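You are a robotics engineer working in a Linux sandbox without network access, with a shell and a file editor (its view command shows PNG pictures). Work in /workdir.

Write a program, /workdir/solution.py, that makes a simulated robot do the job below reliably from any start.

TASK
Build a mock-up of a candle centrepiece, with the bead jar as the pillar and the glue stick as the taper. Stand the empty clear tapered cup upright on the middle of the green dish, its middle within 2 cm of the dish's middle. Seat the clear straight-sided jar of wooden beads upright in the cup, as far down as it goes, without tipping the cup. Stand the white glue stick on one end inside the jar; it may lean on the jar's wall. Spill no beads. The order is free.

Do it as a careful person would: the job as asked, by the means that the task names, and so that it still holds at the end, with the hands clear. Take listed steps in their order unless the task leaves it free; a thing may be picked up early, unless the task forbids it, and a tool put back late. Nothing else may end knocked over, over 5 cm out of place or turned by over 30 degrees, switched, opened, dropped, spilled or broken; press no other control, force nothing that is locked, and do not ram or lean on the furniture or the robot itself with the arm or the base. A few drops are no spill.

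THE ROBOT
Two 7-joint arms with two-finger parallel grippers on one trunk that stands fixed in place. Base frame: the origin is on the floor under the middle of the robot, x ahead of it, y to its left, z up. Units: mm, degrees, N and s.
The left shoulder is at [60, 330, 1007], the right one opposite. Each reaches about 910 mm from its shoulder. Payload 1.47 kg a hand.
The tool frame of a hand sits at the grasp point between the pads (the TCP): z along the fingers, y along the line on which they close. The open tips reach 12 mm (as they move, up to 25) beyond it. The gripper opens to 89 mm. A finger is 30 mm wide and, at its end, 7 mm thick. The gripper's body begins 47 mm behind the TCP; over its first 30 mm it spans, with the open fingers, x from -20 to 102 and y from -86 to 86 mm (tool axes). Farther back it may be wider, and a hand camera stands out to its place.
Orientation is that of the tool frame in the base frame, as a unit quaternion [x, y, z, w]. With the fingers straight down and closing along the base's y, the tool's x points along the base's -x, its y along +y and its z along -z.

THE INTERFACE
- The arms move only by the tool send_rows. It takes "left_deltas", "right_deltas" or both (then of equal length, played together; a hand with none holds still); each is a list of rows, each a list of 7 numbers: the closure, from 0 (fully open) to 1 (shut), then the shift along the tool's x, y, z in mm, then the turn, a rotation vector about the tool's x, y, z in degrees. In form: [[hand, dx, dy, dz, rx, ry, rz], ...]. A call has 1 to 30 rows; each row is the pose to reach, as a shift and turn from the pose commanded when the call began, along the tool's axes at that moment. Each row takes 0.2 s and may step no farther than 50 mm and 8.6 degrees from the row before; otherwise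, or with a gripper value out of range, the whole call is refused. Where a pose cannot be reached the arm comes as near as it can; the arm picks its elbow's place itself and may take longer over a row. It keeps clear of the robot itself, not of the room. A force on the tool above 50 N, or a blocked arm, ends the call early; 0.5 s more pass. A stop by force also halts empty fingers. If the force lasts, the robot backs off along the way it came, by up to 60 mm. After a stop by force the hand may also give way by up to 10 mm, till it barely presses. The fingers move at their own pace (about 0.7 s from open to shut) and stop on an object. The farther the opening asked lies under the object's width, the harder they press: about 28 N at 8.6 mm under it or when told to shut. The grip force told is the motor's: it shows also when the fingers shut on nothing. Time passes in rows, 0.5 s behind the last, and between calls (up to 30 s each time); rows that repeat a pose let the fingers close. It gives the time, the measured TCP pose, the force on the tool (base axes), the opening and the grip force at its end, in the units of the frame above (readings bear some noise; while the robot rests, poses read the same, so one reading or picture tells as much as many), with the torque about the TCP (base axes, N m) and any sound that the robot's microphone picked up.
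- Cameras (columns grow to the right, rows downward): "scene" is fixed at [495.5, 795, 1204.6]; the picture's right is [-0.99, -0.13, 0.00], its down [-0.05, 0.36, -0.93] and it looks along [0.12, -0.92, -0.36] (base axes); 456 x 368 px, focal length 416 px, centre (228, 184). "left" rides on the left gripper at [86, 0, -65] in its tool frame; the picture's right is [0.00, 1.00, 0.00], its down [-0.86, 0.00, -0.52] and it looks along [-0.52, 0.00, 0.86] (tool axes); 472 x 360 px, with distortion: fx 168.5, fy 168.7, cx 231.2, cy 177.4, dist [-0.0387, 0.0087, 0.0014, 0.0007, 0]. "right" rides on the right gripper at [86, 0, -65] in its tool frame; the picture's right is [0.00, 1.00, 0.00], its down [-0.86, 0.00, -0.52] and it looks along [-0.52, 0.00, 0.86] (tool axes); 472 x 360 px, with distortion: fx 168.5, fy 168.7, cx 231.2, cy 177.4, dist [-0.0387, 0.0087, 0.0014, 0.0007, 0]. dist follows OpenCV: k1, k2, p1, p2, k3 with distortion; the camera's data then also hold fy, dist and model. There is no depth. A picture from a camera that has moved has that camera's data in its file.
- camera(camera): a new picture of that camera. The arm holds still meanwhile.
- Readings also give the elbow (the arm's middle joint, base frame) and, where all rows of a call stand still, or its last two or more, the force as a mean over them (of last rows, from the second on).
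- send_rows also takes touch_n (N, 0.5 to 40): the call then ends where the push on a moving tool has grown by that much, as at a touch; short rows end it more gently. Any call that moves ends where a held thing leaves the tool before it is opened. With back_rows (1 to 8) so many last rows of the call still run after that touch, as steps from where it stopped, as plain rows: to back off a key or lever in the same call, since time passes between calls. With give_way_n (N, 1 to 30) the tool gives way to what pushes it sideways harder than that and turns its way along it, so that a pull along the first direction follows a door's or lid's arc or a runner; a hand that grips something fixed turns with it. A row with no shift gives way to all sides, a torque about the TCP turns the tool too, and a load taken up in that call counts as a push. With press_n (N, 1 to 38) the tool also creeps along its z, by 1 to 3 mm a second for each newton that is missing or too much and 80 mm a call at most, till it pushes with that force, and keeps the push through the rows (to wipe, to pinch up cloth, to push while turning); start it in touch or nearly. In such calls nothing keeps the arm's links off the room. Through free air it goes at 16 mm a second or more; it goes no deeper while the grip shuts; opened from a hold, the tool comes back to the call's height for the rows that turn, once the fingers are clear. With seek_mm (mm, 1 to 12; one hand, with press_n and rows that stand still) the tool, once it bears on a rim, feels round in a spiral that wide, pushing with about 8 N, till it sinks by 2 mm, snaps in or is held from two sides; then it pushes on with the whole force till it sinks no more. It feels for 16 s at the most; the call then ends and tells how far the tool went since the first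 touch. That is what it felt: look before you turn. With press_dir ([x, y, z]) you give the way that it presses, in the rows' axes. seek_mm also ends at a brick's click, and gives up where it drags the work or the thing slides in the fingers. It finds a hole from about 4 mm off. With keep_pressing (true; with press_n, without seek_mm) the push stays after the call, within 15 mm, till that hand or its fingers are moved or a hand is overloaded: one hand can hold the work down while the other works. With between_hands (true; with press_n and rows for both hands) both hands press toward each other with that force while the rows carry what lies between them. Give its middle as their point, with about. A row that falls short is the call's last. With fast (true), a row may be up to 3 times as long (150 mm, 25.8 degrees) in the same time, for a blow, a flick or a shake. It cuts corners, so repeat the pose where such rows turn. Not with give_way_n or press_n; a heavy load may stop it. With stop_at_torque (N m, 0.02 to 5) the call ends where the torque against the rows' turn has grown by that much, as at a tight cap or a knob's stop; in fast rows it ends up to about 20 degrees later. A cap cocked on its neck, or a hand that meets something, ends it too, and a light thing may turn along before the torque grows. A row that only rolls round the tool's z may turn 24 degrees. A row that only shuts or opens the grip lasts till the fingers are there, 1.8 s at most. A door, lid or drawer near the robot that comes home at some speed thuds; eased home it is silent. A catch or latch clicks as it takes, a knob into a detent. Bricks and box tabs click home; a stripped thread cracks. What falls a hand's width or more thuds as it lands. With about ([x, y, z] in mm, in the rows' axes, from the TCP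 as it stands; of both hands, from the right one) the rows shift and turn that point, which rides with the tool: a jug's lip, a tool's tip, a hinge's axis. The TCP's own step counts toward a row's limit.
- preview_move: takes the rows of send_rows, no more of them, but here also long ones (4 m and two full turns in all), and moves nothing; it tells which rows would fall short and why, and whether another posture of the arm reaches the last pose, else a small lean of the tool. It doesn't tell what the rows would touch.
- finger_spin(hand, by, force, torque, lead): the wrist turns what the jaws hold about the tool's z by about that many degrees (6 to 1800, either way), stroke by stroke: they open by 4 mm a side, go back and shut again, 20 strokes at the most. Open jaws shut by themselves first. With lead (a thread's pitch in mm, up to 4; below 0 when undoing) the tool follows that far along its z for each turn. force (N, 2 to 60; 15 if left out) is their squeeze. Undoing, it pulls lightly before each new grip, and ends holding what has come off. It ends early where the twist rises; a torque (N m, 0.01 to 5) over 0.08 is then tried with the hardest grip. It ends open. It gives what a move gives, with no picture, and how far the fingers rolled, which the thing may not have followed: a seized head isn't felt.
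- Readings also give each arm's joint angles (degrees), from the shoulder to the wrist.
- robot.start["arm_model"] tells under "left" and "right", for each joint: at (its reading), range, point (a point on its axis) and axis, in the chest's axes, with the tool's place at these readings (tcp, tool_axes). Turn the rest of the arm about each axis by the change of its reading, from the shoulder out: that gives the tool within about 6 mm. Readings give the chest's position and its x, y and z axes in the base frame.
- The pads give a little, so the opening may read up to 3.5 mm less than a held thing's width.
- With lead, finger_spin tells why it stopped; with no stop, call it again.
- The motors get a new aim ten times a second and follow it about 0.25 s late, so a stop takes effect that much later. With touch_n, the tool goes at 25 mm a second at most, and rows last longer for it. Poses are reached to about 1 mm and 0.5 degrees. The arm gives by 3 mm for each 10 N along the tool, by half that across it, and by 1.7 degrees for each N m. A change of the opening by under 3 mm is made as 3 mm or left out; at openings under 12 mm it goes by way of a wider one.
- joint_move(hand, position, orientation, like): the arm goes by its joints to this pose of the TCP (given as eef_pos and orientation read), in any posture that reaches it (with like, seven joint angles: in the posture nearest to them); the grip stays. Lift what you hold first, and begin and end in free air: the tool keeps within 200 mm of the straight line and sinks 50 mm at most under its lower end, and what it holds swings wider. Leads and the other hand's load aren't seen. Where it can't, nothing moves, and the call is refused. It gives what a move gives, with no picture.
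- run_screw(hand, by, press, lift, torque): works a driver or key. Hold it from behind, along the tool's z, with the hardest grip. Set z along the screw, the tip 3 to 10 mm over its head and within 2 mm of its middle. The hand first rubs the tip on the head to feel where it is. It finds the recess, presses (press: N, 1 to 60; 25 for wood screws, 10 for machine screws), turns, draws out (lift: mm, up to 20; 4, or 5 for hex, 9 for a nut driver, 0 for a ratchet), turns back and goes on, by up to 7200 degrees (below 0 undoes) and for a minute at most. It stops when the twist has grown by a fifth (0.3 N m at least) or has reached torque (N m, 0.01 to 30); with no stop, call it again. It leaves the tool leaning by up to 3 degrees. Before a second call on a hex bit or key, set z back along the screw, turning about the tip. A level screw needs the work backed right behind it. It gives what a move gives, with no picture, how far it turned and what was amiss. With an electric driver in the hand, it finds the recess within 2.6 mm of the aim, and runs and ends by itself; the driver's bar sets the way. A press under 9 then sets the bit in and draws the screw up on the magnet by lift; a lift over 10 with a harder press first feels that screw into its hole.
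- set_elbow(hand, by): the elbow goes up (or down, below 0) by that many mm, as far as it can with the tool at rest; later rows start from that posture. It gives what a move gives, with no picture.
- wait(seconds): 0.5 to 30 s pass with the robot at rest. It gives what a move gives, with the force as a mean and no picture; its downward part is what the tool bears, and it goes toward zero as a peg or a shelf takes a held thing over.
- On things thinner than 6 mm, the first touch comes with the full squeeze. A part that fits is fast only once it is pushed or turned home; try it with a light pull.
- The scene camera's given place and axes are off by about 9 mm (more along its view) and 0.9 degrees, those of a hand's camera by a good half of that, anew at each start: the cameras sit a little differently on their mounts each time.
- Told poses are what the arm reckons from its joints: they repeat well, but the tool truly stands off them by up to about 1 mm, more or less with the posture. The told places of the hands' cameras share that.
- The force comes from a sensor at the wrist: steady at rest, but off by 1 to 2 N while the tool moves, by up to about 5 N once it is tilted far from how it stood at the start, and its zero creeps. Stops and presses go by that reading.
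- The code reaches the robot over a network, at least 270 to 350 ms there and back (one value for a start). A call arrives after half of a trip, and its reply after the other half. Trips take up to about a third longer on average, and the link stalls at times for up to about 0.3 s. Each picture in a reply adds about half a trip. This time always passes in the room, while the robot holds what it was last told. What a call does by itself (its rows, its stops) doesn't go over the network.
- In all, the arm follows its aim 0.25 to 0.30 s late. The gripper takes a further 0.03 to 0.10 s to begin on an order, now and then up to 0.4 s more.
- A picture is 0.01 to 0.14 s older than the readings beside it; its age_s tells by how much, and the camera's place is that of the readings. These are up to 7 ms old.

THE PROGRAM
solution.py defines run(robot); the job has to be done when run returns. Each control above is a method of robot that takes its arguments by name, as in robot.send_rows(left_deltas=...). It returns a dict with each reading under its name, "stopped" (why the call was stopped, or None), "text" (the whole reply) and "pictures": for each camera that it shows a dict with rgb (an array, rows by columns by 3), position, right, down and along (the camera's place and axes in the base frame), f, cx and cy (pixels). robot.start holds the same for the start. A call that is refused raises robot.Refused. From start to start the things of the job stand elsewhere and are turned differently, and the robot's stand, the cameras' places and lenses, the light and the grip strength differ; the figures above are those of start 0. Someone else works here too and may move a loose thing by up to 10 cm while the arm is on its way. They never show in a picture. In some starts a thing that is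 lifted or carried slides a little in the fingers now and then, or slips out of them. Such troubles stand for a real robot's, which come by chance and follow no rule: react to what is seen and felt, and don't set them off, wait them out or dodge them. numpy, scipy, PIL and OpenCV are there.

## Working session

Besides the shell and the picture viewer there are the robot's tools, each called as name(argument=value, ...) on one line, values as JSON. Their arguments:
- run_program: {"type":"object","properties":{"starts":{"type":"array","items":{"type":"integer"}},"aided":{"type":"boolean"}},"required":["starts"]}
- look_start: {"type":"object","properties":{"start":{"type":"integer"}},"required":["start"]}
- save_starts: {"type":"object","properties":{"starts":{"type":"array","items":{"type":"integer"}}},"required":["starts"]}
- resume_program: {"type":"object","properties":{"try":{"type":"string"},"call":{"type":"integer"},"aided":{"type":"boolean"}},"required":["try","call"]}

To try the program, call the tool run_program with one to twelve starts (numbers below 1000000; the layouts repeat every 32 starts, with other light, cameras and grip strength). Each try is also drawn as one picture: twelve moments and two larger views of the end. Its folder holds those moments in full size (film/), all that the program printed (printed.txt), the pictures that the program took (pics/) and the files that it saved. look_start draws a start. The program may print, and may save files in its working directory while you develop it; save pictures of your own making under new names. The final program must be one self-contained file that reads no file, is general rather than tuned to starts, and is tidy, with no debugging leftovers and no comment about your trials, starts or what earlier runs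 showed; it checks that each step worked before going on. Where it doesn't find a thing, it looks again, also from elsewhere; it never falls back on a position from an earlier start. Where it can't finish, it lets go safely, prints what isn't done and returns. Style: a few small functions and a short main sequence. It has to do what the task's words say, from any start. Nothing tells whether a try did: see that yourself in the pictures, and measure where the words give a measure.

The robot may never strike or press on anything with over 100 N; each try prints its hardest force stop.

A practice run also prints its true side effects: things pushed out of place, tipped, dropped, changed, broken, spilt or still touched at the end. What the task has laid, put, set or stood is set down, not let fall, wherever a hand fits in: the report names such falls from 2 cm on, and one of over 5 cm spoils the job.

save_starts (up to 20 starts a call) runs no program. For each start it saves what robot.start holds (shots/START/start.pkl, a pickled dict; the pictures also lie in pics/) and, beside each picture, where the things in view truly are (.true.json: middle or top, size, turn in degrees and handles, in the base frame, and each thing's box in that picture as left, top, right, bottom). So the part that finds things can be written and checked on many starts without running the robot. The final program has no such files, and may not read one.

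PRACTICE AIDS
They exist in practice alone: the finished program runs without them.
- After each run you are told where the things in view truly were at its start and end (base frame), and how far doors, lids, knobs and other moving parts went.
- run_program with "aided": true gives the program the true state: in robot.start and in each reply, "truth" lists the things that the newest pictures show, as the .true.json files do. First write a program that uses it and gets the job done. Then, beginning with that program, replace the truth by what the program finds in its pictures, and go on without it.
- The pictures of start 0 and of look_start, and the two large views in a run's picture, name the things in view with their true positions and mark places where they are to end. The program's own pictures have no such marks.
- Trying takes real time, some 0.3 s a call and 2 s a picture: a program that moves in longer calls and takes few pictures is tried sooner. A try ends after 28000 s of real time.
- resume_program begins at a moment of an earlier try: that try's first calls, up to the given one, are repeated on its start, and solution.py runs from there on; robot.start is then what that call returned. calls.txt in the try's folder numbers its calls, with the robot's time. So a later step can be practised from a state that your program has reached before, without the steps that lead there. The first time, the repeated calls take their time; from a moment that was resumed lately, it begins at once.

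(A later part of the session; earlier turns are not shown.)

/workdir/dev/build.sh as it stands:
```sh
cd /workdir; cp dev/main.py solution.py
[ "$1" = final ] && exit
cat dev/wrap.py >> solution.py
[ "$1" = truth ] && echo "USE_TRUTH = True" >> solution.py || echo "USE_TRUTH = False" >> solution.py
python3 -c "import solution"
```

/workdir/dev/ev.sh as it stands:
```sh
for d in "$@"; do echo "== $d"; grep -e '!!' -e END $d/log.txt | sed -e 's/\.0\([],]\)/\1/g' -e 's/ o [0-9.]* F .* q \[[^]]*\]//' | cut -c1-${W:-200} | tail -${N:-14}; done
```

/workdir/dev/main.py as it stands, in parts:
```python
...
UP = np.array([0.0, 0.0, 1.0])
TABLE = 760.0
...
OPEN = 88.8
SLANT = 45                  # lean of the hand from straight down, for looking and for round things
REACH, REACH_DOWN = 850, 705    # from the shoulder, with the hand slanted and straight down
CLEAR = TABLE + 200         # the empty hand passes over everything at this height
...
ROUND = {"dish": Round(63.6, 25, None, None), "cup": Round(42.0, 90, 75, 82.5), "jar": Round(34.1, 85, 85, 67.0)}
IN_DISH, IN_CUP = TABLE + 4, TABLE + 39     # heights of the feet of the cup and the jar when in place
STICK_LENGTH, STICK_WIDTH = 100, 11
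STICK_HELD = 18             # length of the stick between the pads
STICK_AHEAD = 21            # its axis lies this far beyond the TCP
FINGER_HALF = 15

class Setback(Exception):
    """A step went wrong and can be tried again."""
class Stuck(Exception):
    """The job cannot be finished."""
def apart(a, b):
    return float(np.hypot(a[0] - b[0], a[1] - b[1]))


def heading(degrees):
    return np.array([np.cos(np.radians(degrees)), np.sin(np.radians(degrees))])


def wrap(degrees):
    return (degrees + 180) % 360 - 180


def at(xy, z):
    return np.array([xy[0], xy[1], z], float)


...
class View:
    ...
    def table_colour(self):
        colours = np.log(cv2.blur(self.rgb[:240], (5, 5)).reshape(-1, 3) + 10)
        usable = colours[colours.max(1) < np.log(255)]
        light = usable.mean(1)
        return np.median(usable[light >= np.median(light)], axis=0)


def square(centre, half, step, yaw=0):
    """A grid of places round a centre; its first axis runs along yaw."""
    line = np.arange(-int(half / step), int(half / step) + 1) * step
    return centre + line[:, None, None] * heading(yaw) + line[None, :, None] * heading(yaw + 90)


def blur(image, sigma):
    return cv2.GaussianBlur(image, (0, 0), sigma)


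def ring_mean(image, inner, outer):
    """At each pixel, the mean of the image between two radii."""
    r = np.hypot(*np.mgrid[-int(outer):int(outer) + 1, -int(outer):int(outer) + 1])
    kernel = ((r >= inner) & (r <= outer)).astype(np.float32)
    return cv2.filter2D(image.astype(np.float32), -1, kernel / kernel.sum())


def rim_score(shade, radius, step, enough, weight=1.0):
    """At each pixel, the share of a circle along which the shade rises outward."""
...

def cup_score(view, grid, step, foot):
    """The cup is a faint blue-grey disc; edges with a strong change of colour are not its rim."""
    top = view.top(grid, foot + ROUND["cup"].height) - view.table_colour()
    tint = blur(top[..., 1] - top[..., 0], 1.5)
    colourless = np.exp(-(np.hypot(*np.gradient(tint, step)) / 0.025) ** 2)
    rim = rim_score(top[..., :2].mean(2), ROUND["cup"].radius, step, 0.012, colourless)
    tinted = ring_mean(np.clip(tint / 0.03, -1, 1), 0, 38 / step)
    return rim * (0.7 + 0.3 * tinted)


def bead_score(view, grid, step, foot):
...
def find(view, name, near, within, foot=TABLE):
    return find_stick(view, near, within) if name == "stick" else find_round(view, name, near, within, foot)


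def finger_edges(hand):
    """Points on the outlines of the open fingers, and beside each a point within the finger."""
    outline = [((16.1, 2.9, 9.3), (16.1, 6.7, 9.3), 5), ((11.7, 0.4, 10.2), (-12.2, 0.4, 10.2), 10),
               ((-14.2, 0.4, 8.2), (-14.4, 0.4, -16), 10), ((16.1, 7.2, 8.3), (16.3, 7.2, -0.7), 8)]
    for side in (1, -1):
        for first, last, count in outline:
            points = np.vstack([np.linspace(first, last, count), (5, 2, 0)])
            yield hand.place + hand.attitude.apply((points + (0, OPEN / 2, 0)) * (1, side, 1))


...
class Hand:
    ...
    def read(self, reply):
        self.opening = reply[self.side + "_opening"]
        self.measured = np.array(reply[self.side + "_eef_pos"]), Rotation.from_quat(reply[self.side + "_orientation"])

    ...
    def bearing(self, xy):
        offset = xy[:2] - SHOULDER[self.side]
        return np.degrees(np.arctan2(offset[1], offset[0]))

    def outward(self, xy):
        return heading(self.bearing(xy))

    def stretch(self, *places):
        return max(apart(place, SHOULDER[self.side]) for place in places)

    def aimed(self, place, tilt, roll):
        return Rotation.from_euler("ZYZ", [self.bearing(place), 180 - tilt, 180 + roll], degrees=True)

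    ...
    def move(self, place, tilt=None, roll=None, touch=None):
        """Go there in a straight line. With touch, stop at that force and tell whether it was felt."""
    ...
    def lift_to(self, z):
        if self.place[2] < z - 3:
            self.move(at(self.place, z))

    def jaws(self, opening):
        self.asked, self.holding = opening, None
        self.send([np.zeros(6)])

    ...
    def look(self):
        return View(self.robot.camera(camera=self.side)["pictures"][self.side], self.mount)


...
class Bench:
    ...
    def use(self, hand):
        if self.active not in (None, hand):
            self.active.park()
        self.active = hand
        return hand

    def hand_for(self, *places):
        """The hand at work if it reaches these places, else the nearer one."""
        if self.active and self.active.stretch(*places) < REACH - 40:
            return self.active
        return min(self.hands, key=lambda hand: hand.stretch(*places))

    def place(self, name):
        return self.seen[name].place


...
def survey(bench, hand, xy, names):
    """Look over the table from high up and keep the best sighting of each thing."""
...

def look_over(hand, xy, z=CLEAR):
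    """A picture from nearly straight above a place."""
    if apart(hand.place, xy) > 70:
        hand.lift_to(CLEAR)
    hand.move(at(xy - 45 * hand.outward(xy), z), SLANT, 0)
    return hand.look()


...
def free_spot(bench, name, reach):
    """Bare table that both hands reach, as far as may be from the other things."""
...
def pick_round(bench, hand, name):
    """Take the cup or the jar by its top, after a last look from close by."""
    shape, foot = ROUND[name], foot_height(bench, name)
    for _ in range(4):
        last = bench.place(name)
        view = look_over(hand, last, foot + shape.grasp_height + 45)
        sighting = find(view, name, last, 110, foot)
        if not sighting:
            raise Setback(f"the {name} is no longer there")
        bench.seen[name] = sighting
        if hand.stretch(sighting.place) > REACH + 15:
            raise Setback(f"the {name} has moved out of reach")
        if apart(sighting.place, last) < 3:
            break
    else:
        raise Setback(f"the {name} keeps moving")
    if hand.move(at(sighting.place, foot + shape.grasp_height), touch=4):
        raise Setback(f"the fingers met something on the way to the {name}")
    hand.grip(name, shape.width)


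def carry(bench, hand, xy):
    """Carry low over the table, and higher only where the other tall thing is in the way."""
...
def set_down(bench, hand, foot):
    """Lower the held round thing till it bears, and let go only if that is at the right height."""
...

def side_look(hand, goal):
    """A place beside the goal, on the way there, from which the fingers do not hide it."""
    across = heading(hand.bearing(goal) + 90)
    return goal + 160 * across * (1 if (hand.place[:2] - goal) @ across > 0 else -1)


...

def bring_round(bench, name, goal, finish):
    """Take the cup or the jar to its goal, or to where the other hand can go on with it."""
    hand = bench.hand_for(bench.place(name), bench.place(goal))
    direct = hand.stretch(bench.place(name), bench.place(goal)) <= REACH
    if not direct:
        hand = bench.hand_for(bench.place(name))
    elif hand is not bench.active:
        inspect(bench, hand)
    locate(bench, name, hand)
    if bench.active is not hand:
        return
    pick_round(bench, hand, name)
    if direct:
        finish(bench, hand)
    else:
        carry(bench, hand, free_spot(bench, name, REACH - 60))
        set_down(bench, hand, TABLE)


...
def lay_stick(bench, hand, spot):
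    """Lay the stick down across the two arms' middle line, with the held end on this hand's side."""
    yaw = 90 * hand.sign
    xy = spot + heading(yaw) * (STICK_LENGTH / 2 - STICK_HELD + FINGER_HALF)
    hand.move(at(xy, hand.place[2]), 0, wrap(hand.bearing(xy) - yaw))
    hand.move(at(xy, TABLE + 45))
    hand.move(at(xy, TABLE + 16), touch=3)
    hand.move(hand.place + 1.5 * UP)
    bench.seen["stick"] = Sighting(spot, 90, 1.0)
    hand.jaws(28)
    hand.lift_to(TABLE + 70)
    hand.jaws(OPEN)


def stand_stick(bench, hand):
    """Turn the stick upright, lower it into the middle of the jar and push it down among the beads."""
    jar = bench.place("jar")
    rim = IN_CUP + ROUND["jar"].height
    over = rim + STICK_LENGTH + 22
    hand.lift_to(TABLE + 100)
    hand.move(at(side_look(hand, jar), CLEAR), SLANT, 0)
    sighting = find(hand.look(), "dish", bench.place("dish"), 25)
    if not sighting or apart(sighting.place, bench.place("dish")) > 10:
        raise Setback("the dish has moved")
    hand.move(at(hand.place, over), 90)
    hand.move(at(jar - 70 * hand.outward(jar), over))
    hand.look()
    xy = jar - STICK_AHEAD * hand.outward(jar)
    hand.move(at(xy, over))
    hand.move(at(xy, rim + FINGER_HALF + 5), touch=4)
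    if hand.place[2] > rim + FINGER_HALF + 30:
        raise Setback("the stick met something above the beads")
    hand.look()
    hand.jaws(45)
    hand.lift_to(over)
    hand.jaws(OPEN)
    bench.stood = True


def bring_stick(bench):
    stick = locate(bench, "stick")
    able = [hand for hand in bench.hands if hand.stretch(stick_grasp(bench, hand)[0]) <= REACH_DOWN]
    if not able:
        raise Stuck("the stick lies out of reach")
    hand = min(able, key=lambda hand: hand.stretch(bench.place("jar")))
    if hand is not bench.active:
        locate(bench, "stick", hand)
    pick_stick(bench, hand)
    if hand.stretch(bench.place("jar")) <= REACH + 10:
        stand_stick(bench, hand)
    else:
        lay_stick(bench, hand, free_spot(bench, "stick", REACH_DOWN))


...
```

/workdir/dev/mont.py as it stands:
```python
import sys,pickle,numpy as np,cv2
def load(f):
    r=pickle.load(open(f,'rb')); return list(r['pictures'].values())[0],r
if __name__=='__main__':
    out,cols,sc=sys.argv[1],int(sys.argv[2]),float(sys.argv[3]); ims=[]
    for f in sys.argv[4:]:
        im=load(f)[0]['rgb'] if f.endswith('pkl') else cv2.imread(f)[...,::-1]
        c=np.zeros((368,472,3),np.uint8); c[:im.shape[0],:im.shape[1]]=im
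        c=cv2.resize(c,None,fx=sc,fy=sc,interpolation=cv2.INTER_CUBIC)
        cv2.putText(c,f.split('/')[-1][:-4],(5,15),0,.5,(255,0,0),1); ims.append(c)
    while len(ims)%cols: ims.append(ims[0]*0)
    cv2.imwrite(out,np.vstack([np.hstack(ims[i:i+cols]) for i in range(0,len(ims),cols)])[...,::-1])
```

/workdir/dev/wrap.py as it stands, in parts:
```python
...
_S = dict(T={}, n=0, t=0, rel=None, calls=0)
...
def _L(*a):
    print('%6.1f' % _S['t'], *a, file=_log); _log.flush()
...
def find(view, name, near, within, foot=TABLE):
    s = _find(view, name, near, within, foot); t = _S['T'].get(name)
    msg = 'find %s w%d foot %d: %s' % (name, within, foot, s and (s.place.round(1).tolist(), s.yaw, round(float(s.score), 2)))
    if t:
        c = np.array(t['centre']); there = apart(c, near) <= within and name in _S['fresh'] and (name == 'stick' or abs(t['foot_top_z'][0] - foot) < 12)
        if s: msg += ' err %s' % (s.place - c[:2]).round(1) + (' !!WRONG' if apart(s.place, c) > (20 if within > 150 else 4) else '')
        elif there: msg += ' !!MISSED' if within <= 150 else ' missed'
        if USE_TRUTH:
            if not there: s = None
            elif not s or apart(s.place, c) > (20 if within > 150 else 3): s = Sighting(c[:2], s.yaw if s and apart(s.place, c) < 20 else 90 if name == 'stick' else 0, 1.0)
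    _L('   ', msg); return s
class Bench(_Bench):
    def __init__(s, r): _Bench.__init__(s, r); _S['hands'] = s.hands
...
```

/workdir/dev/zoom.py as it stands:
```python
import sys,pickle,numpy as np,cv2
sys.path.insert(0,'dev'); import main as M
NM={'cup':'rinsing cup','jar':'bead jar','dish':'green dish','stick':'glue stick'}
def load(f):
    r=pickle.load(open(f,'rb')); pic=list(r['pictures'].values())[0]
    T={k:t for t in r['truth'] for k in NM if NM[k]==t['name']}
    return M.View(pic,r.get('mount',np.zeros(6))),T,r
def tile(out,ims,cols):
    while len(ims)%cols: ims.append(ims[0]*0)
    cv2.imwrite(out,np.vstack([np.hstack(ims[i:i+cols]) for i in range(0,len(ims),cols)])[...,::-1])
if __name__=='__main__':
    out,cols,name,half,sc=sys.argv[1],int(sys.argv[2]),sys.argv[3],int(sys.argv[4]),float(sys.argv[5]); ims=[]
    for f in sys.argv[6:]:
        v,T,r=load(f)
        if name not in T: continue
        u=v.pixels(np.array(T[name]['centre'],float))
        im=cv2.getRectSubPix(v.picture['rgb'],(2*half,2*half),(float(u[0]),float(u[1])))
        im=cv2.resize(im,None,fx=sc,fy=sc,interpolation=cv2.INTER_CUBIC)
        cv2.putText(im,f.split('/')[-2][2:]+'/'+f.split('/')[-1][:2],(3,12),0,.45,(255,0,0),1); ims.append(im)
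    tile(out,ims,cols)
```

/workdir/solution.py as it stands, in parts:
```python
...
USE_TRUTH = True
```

View /tmp/a.png

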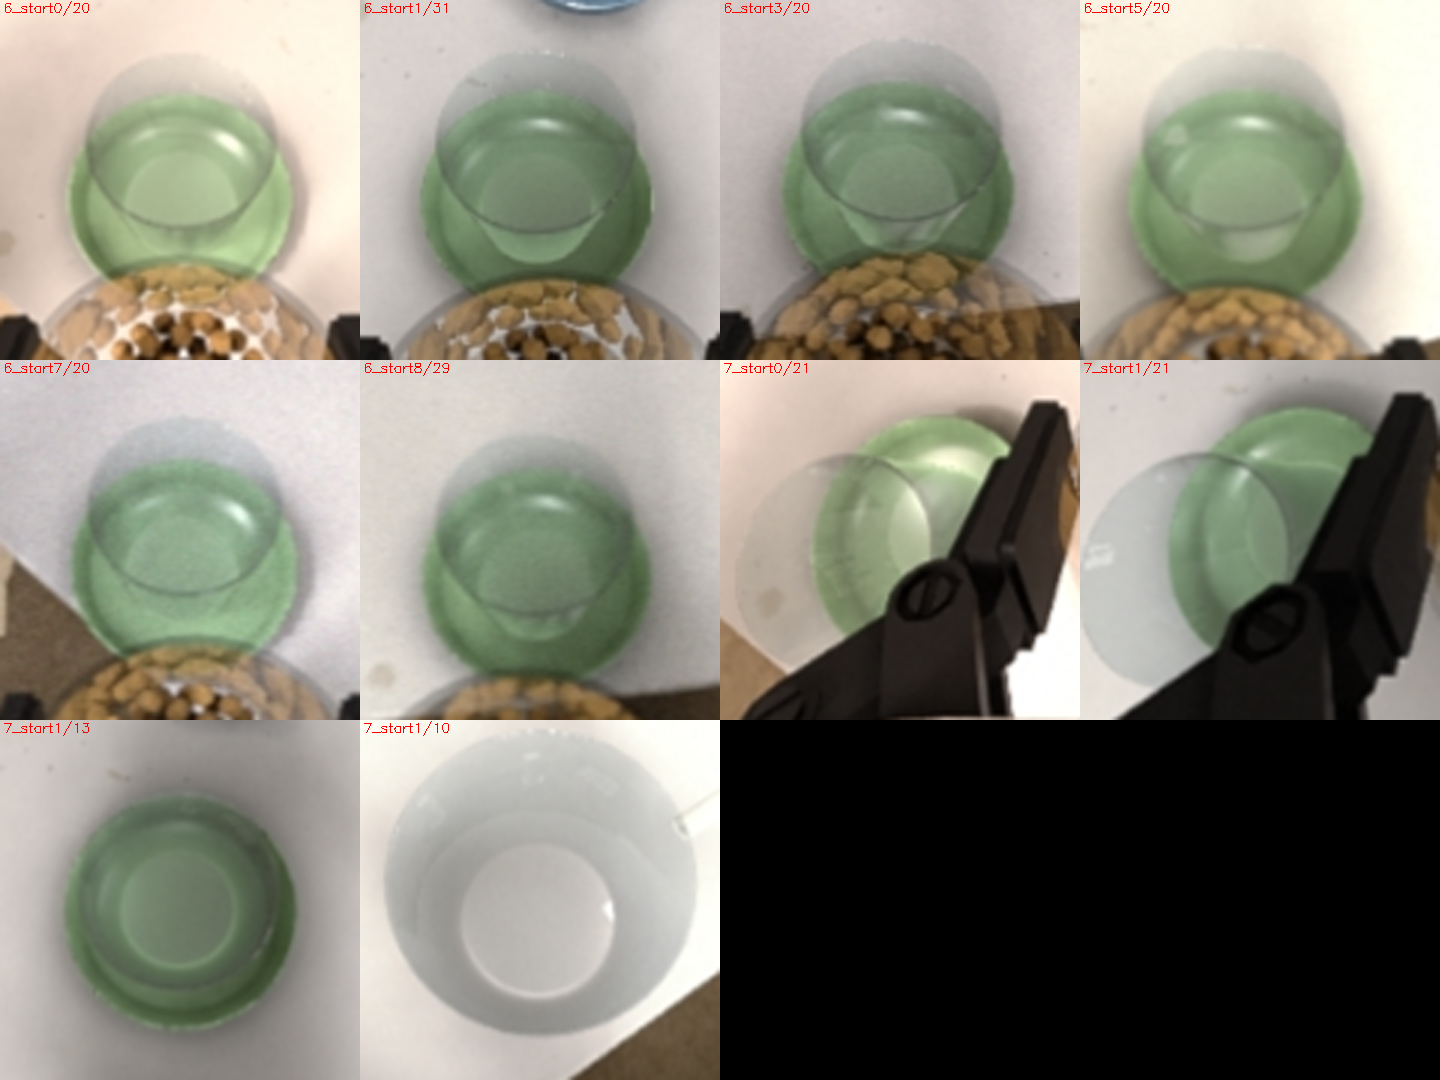

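```bash
cd /workdir
python3 - <<'E'
import re
s=open('dev/main.py').read()
def rep(a,b,cnt=1):
    global s
    assert s.count(a)>=1,a
    s=s.replace(a,b) if cnt==0 else s.replace(a,b,cnt)
def func(name,new):
    global s
    m=re.search(r'^def %s\(.*?(?=^\S|\Z)'%name,s,re.S|re.M)
    m=re.search(r'^def %s\(.*?(?=\n\n\n|\Z)'%name,s,re.S|re.M)
    s=s[:m.start()]+new.strip('\n')+s[m.end():]
func('look_over','''
def look_over(hand, xy, z=CLEAR, short=45):
    """A picture from above a place, or from somewhat short of it."""
    if apart(hand.place, xy) > short + 40:
        hand.lift_to(CLEAR)
    hand.move(at(xy - short * hand.outward(xy), z), SLANT, 0)
    return hand.look()
''')
func('locate','''
def locate(bench, name, hand=None, short=45):
    """See a thing from above and return the view. If it is not where it was, search the table for it."""
    lookouts = [(x, y) for x in (600, 720) for y in (-150, 150, -380, 380)]
    while True:
        for _ in range(3):
            if name not in bench.seen:
                break
            last = bench.place(name)
            viewer = hand or bench.active
            if viewer.stretch(last) > REACH + short - 10:
                viewer = bench.nearest(last)
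            view = look_over(bench.use(viewer), last, CLEAR, short)
            sighting = find(view, name, last, 130)
            if not sighting:
                del bench.seen[name]
                break
            bench.seen[name] = sighting
            if apart(sighting.place, last) < 30:
                return view
        if not lookouts:
            raise Stuck(f"the {name} was not found")
        xy = lookouts.pop(0)
        survey(bench, bench.nearest(xy), xy, [name])
''')
rep('''    def hand_for(self, *places):
        """The hand at work if it reaches these places, else the nearer one."""
        if self.active and self.active.stretch(*places) < REACH - 40:
            return self.active
        return min(self.hands, key=lambda hand: hand.stretch(*places))
''','''    def nearest(self, *places):
        return min(self.hands, key=lambda hand: hand.stretch(*places))
''')
rep('''    hand.grip(name, shape.width)
''','''    if not find(hand.look(), name, sighting.place, 6, foot):
        raise Setback(f"the {name} is not between the fingers")
    hand.grip(name, shape.width)
''')
func('side_look','''
def beside(hand, goal):
    """A place on the way to the goal from which the fingers and their load do not hide it."""
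    across = heading(hand.bearing(goal) + 90)
    return goal - 60 * hand.outward(goal) + 135 * across * (1 if (hand.place[:2] - goal) @ across > 0 else -1)
''')
rep('side_look(','beside(',0)
func('bring_round','''
def bring_round(bench, name, goal, finish):
    """Take the cup or the jar to its goal, or to where the other hand can go on with it."""
    hand = bench.nearest(bench.place(name), bench.place(goal))
    direct = hand.stretch(bench.place(name), bench.place(goal)) <= REACH
    if not direct:
        hand = bench.nearest(bench.place(name))
    locate(bench, name, hand)
    if bench.active is not hand:
        return
    pick_round(bench, hand, name)
    if direct:
        finish(bench, hand)
    else:
        carry(bench, hand, free_spot(bench, name, REACH - 60))
        set_down(bench, hand, TABLE)
''')
func('stand_stick','''
def stand_stick(bench, hand):
    """Turn the stick upright, lower it into the middle of the jar and push it down among the beads."""
    jar = bench.place("jar")
    rim = IN_CUP + ROUND["jar"].height
    over = rim + STICK_LENGTH + 30
    hand.lift_to(TABLE + 100)
    hand.move(at(beside(hand, jar), CLEAR + 10), SLANT, 0)
    sighting = find(hand.look(), "dish", bench.place("dish"), 25)
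    if not sighting or apart(sighting.place, bench.place("dish")) > 10:
        raise Setback("the dish has moved")
    hand.lift_to(over)
    hand.move(at(jar - 10 * hand.outward(jar), over), 62)
    droop = stick_droop(hand.look(), hand)
    if droop > 30:
        raise Setback("the stick has swung too far in the fingers")
    grip = hand.aimed(at(jar, over), 90 - droop, 0).apply(STICK_GRIP)
    hand.move(at(jar - grip[:2], over), 90 - droop)
    hand.look()
    level = rim + FINGER_HALF + 5 - 25 * np.sin(np.radians(max(droop, 0)))
    hand.move(at(hand.place, level), touch=4)
    if hand.place[2] > level + 25:
        raise Setback("the stick met something above the beads")
    hand.look()
    hand.jaws(45)
    hand.lift_to(over)
    hand.jaws(OPEN)
''')
rep('''STICK_AHEAD = 21            # its axis lies this far beyond the TCP
''','''STICK_GRIP = np.array([-4.0, 0.0, 21.0])    # middle of that length, in the tool's axes
''')
rep('''def finger_edges(hand):''','''def whiteness(colours, view):
    """From -1 to 1: how much these log colours look like the white stick rather than the beads or the dish."""
    colours = colours - view.table_colour()
    return np.clip(np.minimum((0.14 - np.ptp(colours, axis=-1)) / 0.05, (colours.mean(-1) + 0.7) / 0.2), -1, 1)


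def stick_droop(view, hand):
    """How far the held stick has swung toward the tool's z, from where its free end hides the dish."""
    angles = np.arange(-10, 36.0)
    ends = Rotation.from_euler("y", angles[:, None], degrees=True).apply([9 - STICK_LENGTH, 0, -STICK_WIDTH / 2])
    points = (STICK_GRIP + ends)[:, None] + np.linspace((0, -2, 0), (0, 2, 0), 3)
    white = whiteness(view.colours(hand.place + points @ hand.attitude.as_matrix().T).mean(1), view)
    return angles[np.cumsum(white[::-1])[::-1].argmax()]


def stick_in_jar(view, jar):
    """Whether a white patch as wide as the stick covers the beads."""
    grid = square(jar, 40, 1.0)
    white = (whiteness(view.top(grid, IN_CUP + 30), view) > 0) & (np.linalg.norm(grid - jar, axis=2) < 40)
    return ring_mean(white, 0, 5).max() > 0.9


def finger_edges(hand):''')
func('inspect','''
def inspect(bench):
    """Look at the dish and return the name of the first thing that it still lacks."""
    view = locate(bench, "dish", short=110)
    dish = bench.place("dish")
    if find(view, "jar", dish, 25, IN_CUP):
        hand = bench.use(bench.active if bench.active.stretch(dish) < REACH else bench.nearest(dish))
        view = look_over(hand, dish, CLEAR + 30, 25)
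        jar = find(view, "jar", dish, 25, IN_CUP)
        if jar:
            bench.seen["jar"] = bench.seen["cup"] = jar
            return None if stick_in_jar(view, jar.place) else "stick"
    cup = find(view, "cup", dish, 25, IN_DISH)
    if cup:
        bench.seen["cup"] = cup
    return "jar" if cup and apart(cup.place, dish) < 12 else "cup"
''')
rep('''    stick = locate(bench, "stick")
''','''    locate(bench, "stick")
''')
func('cup_score','''
def cup_score(view, grid, step, foot):
    """The cup is a faint blue-grey disc; edges with a strong change of colour are not its rim."""
    top = view.top(grid, foot + ROUND["cup"].height) - view.table_colour()
    tint = blur(top[..., 1] - top[..., 0], 1.5)
    colourless = np.exp(-(np.hypot(*np.gradient(tint, step)) / 0.025) ** 2)
    rim = rim_score(top[..., :2].mean(2), ROUND["cup"].radius, step, 0.012, colourless)
    tinted = ring_mean(np.clip(tint / 0.03, -1, 1), 0, 38 / step)
    return rim * (0.7 + 0.3 * tinted)
''')
rep('''    hand.move(at(xy, TABLE + 45))
    hand.move(at(xy, TABLE + 16), touch=3)
    hand.move(hand.place + 1.5 * UP)
    bench.seen''','''    hand.move(at(xy, TABLE + 16), touch=12)
    hand.move(hand.place + 4 * UP)
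    bench.seen''')
open('dev/main.py','w').write(s)

w=open('dev/wrap.py').read()
w=w.replace('''class Bench(_Bench):''','''_droop, _inj = stick_droop, stick_in_jar
def stick_droop(view, hand):
    d = _droop(view, hand); t = _S['T'].get('stick')
    if t:
        v = hand.measured[1].inv().apply(t['centre'] - hand.measured[0]) - STICK_GRIP; true = np.degrees(np.arctan2(v[2], -v[0]))
        _L('    droop', d, 'true %.1f len %.1f' % (true, np.hypot(v[0], v[2])), '!!WRONG' if abs(d - min(true, 35)) > 6 else '')
        if USE_TRUTH and abs(d - true) > 6: d = true
    return d
def stick_in_jar(view, jar):
    d = _inj(view, jar); t = _S['T'].get('stick'); true = bool(t and apart(t['centre'], jar) < 40 and t['centre'][2] > 830)
    _L('    in jar', d, '!!WRONG' if d != true else '')
    return true if USE_TRUTH else d
class Bench(_Bench):''')
w=w.replace("' !!WRONG' if apart(s.place, c) > (20 if within > 150 else 4) else ''","(' wrong' if apart(s.place, c) > 20 else '') if within > 150 else ' !!WRONG' if apart(s.place, c) > (9 if name == 'stick' else 5) else ''")
open('dev/wrap.py','w').write(w)
E
bash dev/build.sh truth
```

```text
(no output)
```

run_program(starts=[0,3,4,5,6,7,8,29], aided=true)

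```text
start 0: the program ran to its end; ended at 247 s after 119 calls; force stops 0; side effects: none; picture: runs/008_start0/film.png
truly, at the start (base frame, mm): rinsing cup middle [755.0, -150.0, 805.0], turned 82.0 degrees; green dish middle [683.0, 239.0, 773.0], turned -112.0 degrees; bead jar middle [737.0, -289.0, 803.0], turned 48.0 degrees; glue stick middle [630.0, -200.0, 765.0], turned 0.0 degrees
truly, at the end (base frame, mm): rinsing cup middle [686.0, 238.0, 809.0], turned 115.0 degrees; green dish middle [683.0, 239.0, 773.0], turned -112.0 degrees; bead jar middle [686.0, 238.0, 842.0], turned 87.0 degrees; glue stick middle [691.0, 223.0, 858.0], turned 52.0 degrees
Trying again: the stick slipped out of the fingers

start 3: the program ran to its end; ended at 206 s after 97 calls; force stops 0; side effects: none; picture: runs/008_start3/film.png
truly, at the start (base frame, mm): rinsing cup middle [725.0, -25.0, 805.0], turned -177.0 degrees; green dish middle [590.0, 267.0, 773.0], turned -76.0 degrees; bead jar middle [578.0, 19.0, 803.0], turned 33.0 degrees; glue stick middle [580.0, -200.0, 765.0], turned 0.0 degrees
truly, at the end (base frame, mm): rinsing cup middle [593.0, 269.0, 809.0], turned -156.0 degrees; green dish middle [590.0, 267.0, 773.0], turned -76.0 degrees; bead jar middle [591.0, 269.0, 843.0], turned 61.0 degrees; glue stick middle [601.0, 259.0, 858.0], turned 63.0 degrees

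start 4: the program ran to its end; ended at 136 s after 60 calls; force stops 0; side effects: bead jar is still touched; picture: runs/008_start4/film.png
truly, at the start (base frame, mm): rinsing cup middle [678.0, 81.0, 805.0], turned 17.0 degrees; green dish middle [637.0, 241.0, 773.0], turned 77.0 degrees; bead jar middle [800.0, -354.0, 803.0], turned -158.0 degrees; glue stick middle [630.0, -200.0, 765.0], turned 0.0 degrees
truly, at the end (base frame, mm): rinsing cup middle [639.0, 243.0, 809.0], turned 30.0 degrees; green dish middle [637.0, 241.0, 773.0], turned 77.0 degrees; bead jar middle [797.0, -354.0, 806.0], turned -156.0 degrees; glue stick middle [630.0, -200.0, 765.0], turned 0.0 degrees; gem cluster middle [887.0, -387.0, 763.0], turned 40.0 degrees; gem cluster middle [912.0, -446.0, 763.0], turned -82.0 degrees; gem cluster middle [874.0, -228.0, 763.0], turned -15.0 degrees; gem cluster middle [902.0, -166.0, 763.0], turned -70.0 degrees; trimmed drawer middle [1157.0, -300.0, 841.0], turned -90.0 degrees; clear gem middle [899.0, -3.0, 767.0], turned -8.0 degrees; clear gem middle [878.0, 13.0, 767.0], turned -137.0 degrees; silicone mat middle [955.0, -700.0, 761.0], turned -90.0 degrees; clear gem middle [907.0, 21.0, 767.0], turned -133.0 degrees; white dish middle [905.0, 25.0, 773.0], turned -90.0 degrees; hot glue gun middle [955.0, -728.0, 832.0], turned 90.0 degrees; clear gem middle [886.0, 38.0, 767.0], turned 154.0 degrees
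CRASH
Trying again: the jar did not come to rest at the right height

start 5: the program ran to its end; ended at 199 s after 94 calls; force stops 0; side effects: none; picture: runs/008_start5/film.png
truly, at the start (base frame, mm): rinsing cup middle [757.0, -25.0, 805.0], turned -75.0 degrees; green dish middle [669.0, 187.0, 773.0], turned 15.0 degrees; bead jar middle [632.0, -25.0, 803.0], turned -160.0 degrees; glue stick middle [630.0, -200.0, 765.0], turned 0.0 degrees
truly, at the end (base frame, mm): rinsing cup middle [672.0, 187.0, 809.0], turned -62.0 degrees; green dish middle [669.0, 187.0, 773.0], turned 15.0 degrees; bead jar middle [672.0, 188.0, 843.0], turned -141.0 degrees; glue stick middle [688.0, 183.0, 859.0], turned 52.0 degrees

start 6: the program ran to its end; ended at 311 s after 143 calls; force stops 0; side effects: none; picture: runs/008_start6/film.png
truly, at the start (base frame, mm): rinsing cup middle [712.0, 45.0, 805.0], turned 100.0 degrees; green dish middle [729.0, 330.0, 773.0], turned -48.0 degrees; bead jar middle [621.0, -69.0, 803.0], turned -133.0 degrees; glue stick middle [630.0, -200.0, 765.0], turned 0.0 degrees
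truly, at the end (base frame, mm): rinsing cup middle [730.0, 332.0, 809.0], turned 127.0 degrees; green dish middle [729.0, 330.0, 773.0], turned -48.0 degrees; bead jar middle [729.0, 332.0, 842.0], turned -100.0 degrees; glue stick middle [714.0, 338.0, 858.0], turned 160.0 degrees
Trying again: the stick slipped out of the fingers

start 7: the program ran to its end; ended at 216 s after 108 calls; force stops 0; side effects: none; picture: runs/008_start7/film.png
truly, at the start (base frame, mm): rinsing cup middle [726.0, 37.0, 805.0], turned -81.0 degrees; green dish middle [678.0, 191.0, 773.0], turned 84.0 degrees; bead jar middle [798.0, -312.0, 803.0], turned -113.0 degrees; glue stick middle [680.0, -150.0, 765.0], turned 0.0 degrees
truly, at the end (base frame, mm): rinsing cup middle [677.0, 193.0, 809.0], turned -74.0 degrees; green dish middle [678.0, 191.0, 773.0], turned 84.0 degrees; bead jar middle [676.0, 192.0, 842.0], turned -69.0 degrees; glue stick middle [668.0, 176.0, 858.0], turned 31.0 degrees
truly, parts that move: glue gun switch slides from 0 (shut) to 10 (open) mm: 0 at the start, 0 to 0 on the way, 0 at the end; glue gun trigger slides from 0 (shut) to 14 (open) mm: -0 at the start, -0 to -0 on the way, -0 at the end
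Trying again: the jar slipped out of the fingers

start 8: the program ran to its end; ended at 300 s after 141 calls; force stops 0; side effects: none; picture: runs/008_start8/film.png
truly, at the start (base frame, mm): rinsing cup middle [721.0, 43.0, 805.0], turned 162.0 degrees; green dish middle [689.0, 259.0, 773.0], turned 76.0 degrees; bead jar middle [828.0, -176.0, 803.0], turned 109.0 degrees; glue stick middle [680.0, -150.0, 765.0], turned 0.0 degrees
truly, at the end (base frame, mm): rinsing cup middle [689.0, 258.0, 809.0], turned 178.0 degrees; green dish middle [689.0, 259.0, 773.0], turned 76.0 degrees; bead jar middle [689.0, 258.0, 843.0], turned 142.0 degrees; glue stick middle [679.0, 250.0, 859.0], turned 12.0 degrees

start 29: the program ran to its end; ended at 216 s after 107 calls; force stops 0; side effects: glue stick is still touched; picture: runs/008_start29/film.png
truly, at the start (base frame, mm): rinsing cup middle [764.0, -159.0, 805.0], turned 81.0 degrees; green dish middle [748.0, 317.0, 773.0], turned 46.0 degrees; bead jar middle [685.0, -13.0, 803.0], turned -79.0 degrees; glue stick middle [680.0, -200.0, 765.0], turned 0.0 degrees
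truly, at the end (base frame, mm): rinsing cup middle [752.0, 318.0, 809.0], turned 127.0 degrees; green dish middle [748.0, 317.0, 773.0], turned 46.0 degrees; bead jar middle [750.0, 318.0, 843.0], turned -52.0 degrees; glue stick middle [680.0, -200.0, 799.0], turned 1.0 degrees; gem cluster middle [924.0, -228.0, 763.0], turned -15.0 degrees; gem cluster middle [952.0, -166.0, 763.0], turned -70.0 degrees; clear gem middle [928.0, 13.0, 767.0], turned -137.0 degrees; clear gem middle [949.0, -3.0, 767.0], turned -8.0 degrees; clear gem middle [936.0, 38.0, 767.0], turned 154.0 degrees; clear gem middle [957.0, 21.0, 767.0], turned -133.0 degrees; white dish middle [955.0, 25.0, 773.0], turned -90.0 degrees; clear gem middle [964.0, 43.0, 767.0], turned -67.0 degrees; gem cluster middle [937.0, -387.0, 763.0], turned 40.0 degrees; clear gem middle [985.0, 27.0, 767.0], turned -128.0 degrees; black gem middle [932.0, 155.0, 767.0], turned 67.0 degrees; gem cluster middle [962.0, -446.0, 763.0], turned -82.0 degrees
CRASH
Trying again: the jar slipped out of the fingers
```

```bash
cd /workdir && W=210 N=16 bash dev/ev.sh runs/008_* | grep -v END; grep -A14 CRASH runs/008_start29/log.txt | tail -8 | cut -c1-200; grep -h droop runs/008_*/log.txt
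```

```text
== runs/008_start0
  77.8     find cup w6 foot 760: None !!MISSED
  89.8 #37 r move/set_down/cup_onto_dish [686.  239.1 839.9] stopped in row 3 (right hand): the force on the tool changed by as muc rel [-24.3   0.9  19.4] tilt 0 !!SLID cup [-2.7  0.4 -1.7]
 116.1     find cup w25 foot 764: None !!MISSED
 163.0 #76 r move/stand_stick/bring_stick [727.8  85.5 964.5] stopped in row 11 (right hand): the held thing left the tool; the comm rel [-161.6  -54.3  117.9] tilt 90 !!SLID stick [-114.8  -54.1   97.1]
 163.0 !!PRINT Trying again: the stick slipped out of the fingers
 234.1 !!MOVED stick [684, 239, 856] -> [688, 223, 859] tilt 21 yaw 34.0 43.0 jaws/stand_stick/bring_stick
 242.3     find jar w25 foot 799: ([689.1, 252.3], 0, 0.77) err [ 3.1 14.3] !!WRONG
== runs/008_start29
  62.3     find cup w25 foot 764: ([721.8, 318.6], 0, 0.6) err [-42.2 477.6] !!WRONG
  75.7     find cup w6 foot 760: None !!MISSED
  90.1 #36 r move/set_down/bring_round [679.9 155.5 834.5] stopped in row 8 (right hand): the force on the tool changed by as muc rel [-21.4  -0.7  18.9] tilt 1 !!SLID cup [-1.2 -0.3 -2.4]
 113.2     find cup w6 foot 760: None !!MISSED
 141.7 !!PRINT Trying again: the jar slipped out of the fingers
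 169.8 #84 l move/jar_into_cup/bring_round [748.4 318.7 960.8]  rel [-31.2  -0.4  35. ] tilt 3 !!SLID jar [-3.4 -0.6  3.8]
 178.8     find jar w25 foot 799: ([756.2, 321.6], 0, 0.73) err [6.2 3.6] !!WRONG
 180.9     find jar w25 foot 799: ([761.7, 320], 0, 0.85) err [11.7  2. ] !!WRONG
 206.4     find stick w110 foot 760: ([565.6, -162.8], 166, 0.59) err [-114.4   37.2] !!WRONG
 215.9 !!CRASH Traceback (most recent call last):
== runs/008_start3
  71.0 !!MOVED cup [725, -25, 805] -> [646, -57, 805] tilt 0 yaw -177.0 -180.0 move/look_over/pick_round
  71.0     find cup w110 foot 760: None !!MISSED
  77.5     find cup w6 foot 760: None !!MISSED
 131.0     find jar w25 foot 799: ([604.9, 266.4], 0, 0.86) err [13.9 -2.6] !!WRONG
 156.6     find stick w110 foot 760: None !!MISSED
 168.0 #78 r move/lift_to/stand_stick [ 579.  -152.8  859.7]  rel [-43.2   0.8  40.7] tilt 118 !!SLID stick [ 3.6  0.2 20.6]
 190.4 !!MOVED stick [591, 269, 855] -> [599, 266, 860] tilt 168 yaw 33.0 50.0 jaws/stand_stick/bring_stick
 192.2 !!MOVED stick [599, 266, 860] -> [604, 264, 858] tilt 161 yaw 50.0 58.0 move/lift_to/stand_stick
 195.5     find jar w25 foot 799: None !!MISSED
 197.8     find jar w25 foot 799: ([595.5, 286.8], 0, 0.75) err [ 4.5 17.8] !!WRONG
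 204.3 !!MOVED stick [603, 262, 858] -> [601, 259, 858] tilt 161 yaw 62.0 63.0 move/park
== runs/008_start4
  71.9     find cup w6 foot 760: None !!MISSED
 111.5 #51 r move/carry/jar_into_cup [691.  104.9 890.2]  rel [-36.1  -0.1  36.3] tilt 5 !!SLID jar [-6.2 -0.1  5.4]
 113.2     find cup w25 foot 764: None !!MISSED
 116.6 #54 r move/jar_into_cup/bring_round [639.1 242.6 960.7]  rel [-38.3   0.3  37.6] tilt 6 !!SLID jar [-2.2  0.4  1.3]
 119.3 !!PRINT Trying again: the jar did not come to rest at the right height
 135.4 !!CRASH Traceback (most recent call last):
== runs/008_start5
  75.7     find cup w6 foot 760: None !!MISSED
 123.9     find jar w25 foot 799: ([672.9, 200], 0, 0.87) err [ 0.9 12. ] !!WRONG
 149.7     find stick w110 foot 760: ([515.2, -164.6], 160, 0.63) err [-114.8   35.4] !!WRONG
 183.0 !!MOVED stick [671, 188, 858] -> [683, 186, 860] tilt 166 yaw 25.0 32.0 jaws/stand_stick/bring_stick
 184.7 !!MOVED stick [683, 186, 860] -> [688, 184, 859] tilt 161 yaw 32.0 48.0 move/lift_to/stand_stick
== runs/008_start6
  73.4     find cup w6 foot 760: None !!MISSED
 109.1     find cup w25 foot 764: None !!MISSED
 123.8     find jar w25 foot 799: ([738.1, 325.4], 0, 0.86) err [ 9.1 -6.6] !!WRONG
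 190.0     find jar w25 foot 799: ([736.5, 334.3], 0, 0.77) err [7.5 2.3] !!WRONG
 200.8     find jar w25 foot 799: ([729.2, 344.2], 0, 0.86) err [ 0.2 12.2] !!WRONG
 231.9 #104 l move/stand_stick/bring_stick [664.2 106.2 886.4] stopped in row 13 (left hand): the held thing left the tool; the comma rel [-47.1  12.5 124.5] tilt 90 !!SLID stick [ -1.   13.3 104.8]
 231.9 !!PRINT Trying again: the stick slipped out of the fingers
 245.4     find jar w25 foot 799: ([738.9, 325.1], 0, 0.85) err [ 9.9 -6.9] !!WRONG
 297.8 !!MOVED stick [730, 332, 856] -> [714, 336, 859] tilt 21 yaw 165.0 157.0 jaws/stand_stick/bring_stick
 306.4     find jar w25 foot 799: ([738.9, 325.2], 0, 0.8) err [ 9.9 -6.8] !!WRONG
 306.4     in jar False !!WRONG
== runs/008_start7
  68.0 !!MOVED cup [726, 37, 805] -> [786, 57, 805] tilt 0 yaw -81.0 -83.0 move/look_over/pick_round
  75.9     find cup w6 foot 760: None !!MISSED
 109.2 !!PRINT Trying again: the jar slipped out of the fingers
 150.9     find jar w25 foot 799: ([676.2, 198.3], 0, 0.77) err [-0.8  6.3] !!WRONG
 153.2     find jar w25 foot 799: ([689.8, 194], 0, 0.86) err [12.8  2. ] !!WRONG
 200.2 !!MOVED stick [677, 192, 857] -> [682, 183, 860] tilt 172 yaw 27.0 33.0 jaws/stand_stick/bring_stick
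 201.9 !!MOVED stick [682, 183, 860] -> [674, 175, 859] tilt 162 yaw 33.0 33.0 move/lift_to/stand_stick
 206.4 !!MOVED stick [672, 175, 859] -> [668, 176, 858] tilt 161 yaw 33.0 31.0 move/look_over/locate
 208.7     find jar w25 foot 799: ([688.9, 196.4], 0, 0.81) err [12.9  4.4] !!WRONG
== runs/008_start8
  72.9     find cup w6 foot 760: None !!MISSED
 145.4     find cup w25 foot 764: ([672.4, 240.2], 0, 0.5) err [-15.6 -18.8] !!WRONG
 160.5     find jar w25 foot 799: ([699.4, 252], 0, 0.84) err [10.4 -6. ] !!WRONG
 210.5 !!MOVED stick [680, 2, 770] -> [680, 2, 765] tilt 90 yaw 180.0 180.0 jaws/lay_stick/bring_stick
 235.0     find jar w25 foot 799: ([699.3, 251.8], 0, 0.84) err [10.3 -6.2] !!WRONG
 287.1 !!MOVED stick [690, 259, 858] -> [676, 254, 860] tilt 24 yaw 9.0 10.0 jaws/stand_stick/bring_stick
 295.5     find jar w25 foot 799: ([698.5, 251.6], 0, 0.75) err [ 9.5 -6.4] !!WRONG
 295.5     in jar False !!WRONG
  File "solution.py", line 691, in bring_stick
    lay_stick(bench, hand, free_spot(bench, "stick", REACH_DOWN))
                           ~~~~~~~~~^^^^^^^^^^^^^^^^^^^^^^^^^^^^
  File "solution.py", line 490, in free_spot
    raise Stuck(f"there is no free spot to pass the {name} on")
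<run_path>.Stuck: there is no free spot to pass the stick on

 215.9 END {'cup': ([752.0, 318.0, 809.0], 0, [764.0, 854.0]), 'dish': ([748.0, 317.0, 773.0], 0, [760.0, 785.0]), 'jar': ([750.0, 318.0, 843.0], 3, [798.0, 887.0]), 'stick': ([680.0, -200.0, 799.0], 
 223.6     droop 1.0 true -0.1 len 42.6 
 180.8     droop 29.0 true 27.8 len 43.8 
 172.5     droop 0.0 true -1.5 len 42.5 
 287.1     droop -2.0 true -1.8 len 44.6 
 189.6     droop 0.0 true 0.6 len 42.8 
 276.7     droop -1.0 true -0.7 len 42.9 
```

```bash
cd /workdir && for s in 4; do grep -v -e File -e '^    [a-z^~]' runs/008_start$s/log.txt | sed -e 's/ q \[[^]]*\]//' | cut -c1-230 | tail -28; done
```

```text
 100.6 #46 r move/pick_round/bring_round [ 798.7 -352.6  845. ] o 88.7 F [-1.0, -0.4, 0.5]  
 100.6 #47 pic 15_r_bring_round.pick_round
 100.6     find jar w6 foot 760: ([800.5, -353.5], 0, 0.99) err [0.5 0.5]
 103.2 #48 r jaws/grip/pick_round [ 799.  -353.1  845.4] o 66.4 F [-0.7, -0.8, 2.6]  
 103.2 #49 pic 16_r_bring_round.jar_into_cup
 105.2 #50 r move/lift_to/carry [ 799.1 -353.   890. ] o 66.4 F [-0.5, -0.2, -0.2]  rel [-29.9   0.   30.9] tilt 0
 111.5 #51 r move/carry/jar_into_cup [691.  104.9 890.2] o 66.1 F [-0.1, -0.4, -0.1]  rel [-36.1  -0.1  36.3] tilt 5 !!SLID jar [-6.2 -0.1  5.4]
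 113.2 #52 r move/lift_to/jar_into_cup [691.3 104.4 961. ] o 66.1 F [-0.3, -0.4, -0.1]  rel [-35.8   0.7  36.3] tilt 5
 113.2 #53 pic 17_r_bring_round.jar_into_cup
 113.2     find cup w25 foot 764: None !!MISSED
 116.6 #54 r move/jar_into_cup/bring_round [639.1 242.6 960.7] o 66.1 F [0.2, -0.5, -0.3]  rel [-38.3   0.3  37.6] tilt 6 !!SLID jar [-2.2  0.4  1.3]
 116.6 #55 pic 18_r_bring_round.jar_into_cup
 119.3 #56 r move/set_down/jar_into_cup [639.6 242.9 941. ] o 66.1 F [0.4, -0.6, 0.3] stopped in row 2 (right hand): the force on the tool changed by as muc rel [-38.1   0.2  38.2] tilt 8
 119.3 !!PRINT Trying again: the jar did not come to rest at the right height
 120.6 #57 r move/lift_to/put_back [639.2 242.4 971. ] o 66.1 F [-0.1, -0.5, -0.5]  rel [-37.8   0.8  38.5] tilt 7
 125.2 #58 r move/carry/put_back [720.9 -69.3 971.6] o 66.1 F [-0.3, -0.8, -0.1]  rel [-37.1   0.   38.7] tilt 7
 129.5 #59 r move/carry/put_back [ 796.4 -353.4  971.4] o 66.1 F [-0.8, -0.3, -0.3]  rel [-37.3   0.4  38.2] tilt 7
 135.4 #60 r move/set_down/put_back [ 796.8 -353.2  859.1] o 66.1 F [-0.5, -0.2, 0.7] stopped in row 7 (right hand): the force on the tool changed by as muc rel [-37.5   0.5  37.6] tilt 6
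 135.4 !!CRASH Traceback (most recent call last):
<run_path>.Setback: the jar did not come to rest at the right height

During handling of the above exception, another exception occurred:

Traceback (most recent call last):
<run_path>.Setback: the jar did not come to rest at the right height

 135.4 END {'cup': ([639.0, 243.0, 809.0], 0, [764.0, 854.0]), 'dish': ([637.0, 241.0, 773.0], 0, [760.0, 785.0]), 'jar': ([797.0, -354.0, 806.0], 6, [758.0, 853.0]), 'stick': ([630.0, -200.0, 765.0], 90, [759.0, 772.0])} [[-6.2, 
```

```bash
cd /workdir && for s in 7 29 0 6; do echo "== $s"; grep -B5 -A1 'slipped out' runs/008_start$s/log.txt | grep -v -e ' pic ' -e find | sed -e 's/ q \[[^]]*\]//' -e 's/stopped in row/row/' | cut -c1-220; done; grep -h 'rel ' runs/008_start29/log.txt | grep jar_into| sed -e 's/ q \[[^]]*\]//' | cut -c1-200; python3 dev/mont.py /tmp/a.png 3 1.3 runs/008_start4/{16,17,18}*.pkl
```

```text
== 7
 106.9 #51 r jaws/grip/pick_round [ 795.8 -310.7  845. ] o 68.0 F [0.3, 1.3, 1.7]  
 109.2 #53 r move/lift_to/carry [ 796.2 -310.2  890.2] o 58.0 F [0.0, 1.3, 1.4] row 3 (right hand): the held thing left the tool; the comma rel [-59.5  -4.   63.8] tilt 0
 109.2 !!PRINT Trying again: the jar slipped out of the fingers
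 110.7 #54 r jaws/put_back [ 796.2 -310.3  890.3] o 88.8 F [0.0, 1.2, 1.3]  
== 29
 139.7 #65 l jaws/grip/pick_round [685.3 -11.3 845.7] o 66.5 F [0.4, 0.2, 1.8]  
 141.7 #67 l move/lift_to/carry [685.1 -11.5 890. ] o 58.5 F [0.3, -0.2, -0.7] row 3 (left hand): the held thing left the tool; the comman rel [-57.2  -1.5  65.8] tilt 0
 141.7 !!PRINT Trying again: the jar slipped out of the fingers
 143.1 #68 l jaws/put_back [685.2 -11.3 889.8] o 88.5 F [0.3, 0.0, -0.5]  
== 0
 153.2 #72 r jaws/grip/pick_stick [ 627.5 -153.1  786.8] o 10.8 F [0.1, -0.1, -0.1]  
 154.5 #73 r move/lift_to/pick_stick [ 627.6 -153.2  819.5] o 10.8 F [-0.2, -0.1, -0.5]  rel [-46.7  -0.2  20.8] tilt 89
 156.0 #74 r move/lift_to/stand_stick [ 627.4 -152.3  859.9] o 10.8 F [0.0, 0.1, -0.4]  rel [-47.7  -0.1  21.2] tilt 89
 160.1 #75 r move/stand_stick/bring_stick [682.9 -20.7 918.3] o 10.8 F [0.0, -0.1, -0.3]  rel [-46.7   0.3  20.7] tilt 109
 163.0 #76 r move/stand_stick/bring_stick [727.8  85.5 964.5] o 2.8 F [0.5, -0.2, 0.0] row 11 (right hand): the held thing left the tool; the comm rel [-161.6  -54.3  117.9] tilt 90 !!SLID stick [-114.8  -54.1   97.1]
 163.0 !!PRINT Trying again: the stick slipped out of the fingers
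 164.7 #77 r jaws/put_back [727.5  85.4 964. ] o 88.8 F [-0.1, -0.2, -0.6]  
== 6
 224.1 #100 l move/pick_stick/bring_stick [663.5  76.8 785.8] o 27.6 F [0.1, -0.2, 0.3]  
 225.6 #101 l jaws/grip/pick_stick [663.5  76.7 785.8] o 10.8 F [0.0, -0.2, 0.4]  
 226.8 #102 l move/lift_to/pick_stick [662.9  77.  819.8] o 10.8 F [0.1, -0.2, -0.1]  rel [-46.   -0.7  19.7] tilt 90
 228.3 #103 l move/lift_to/stand_stick [662.9  76.9 859.1] o 10.8 F [0.0, -0.1, 0.1]  rel [-46.   -0.6  19.9] tilt 90
 231.9 #104 l move/stand_stick/bring_stick [664.2 106.2 886.4] o 1.6 F [-0.4, -0.1, 0.2] row 13 (left hand): the held thing left the tool; the comma rel [-47.1  12.5 124.5] tilt 90 !!SLID stick [ -1.   13.3 104.8]
 231.9 !!PRINT Trying again: the stick slipped out of the fingers
 233.6 #105 l jaws/put_back [664.1 106.1 886.5] o 88.8 F [-0.1, -0.1, 0.5]  
 164.7 #81 l move/carry/jar_into_cup [685.4 185.5 889.5] o 66.5 F [0.5, 0.2, -1.4]  rel [-28.    0.7  32.1] tilt 0
 166.6 #82 l move/lift_to/jar_into_cup [686.  184.5 960.5] o 66.5 F [0.4, 0.4, -1.5]  rel [-27.8  -0.1  32.3] tilt 0
 169.8 #84 l move/jar_into_cup/bring_round [748.4 318.7 960.8] o 66.5 F [0.4, 0.4, -0.9]  rel [-31.2  -0.4  35. ] tilt 3 !!SLID jar [-3.4 -0.6  3.8]
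 174.3 #86 l move/set_down/jar_into_cup [748.8 318.3 889.5] o 66.5 F [0.6, 0.1, -0.5] stopped in row 4 (left hand): the force on the tool changed by as much rel [-31.3   0.2  34.5] tilt 3
```

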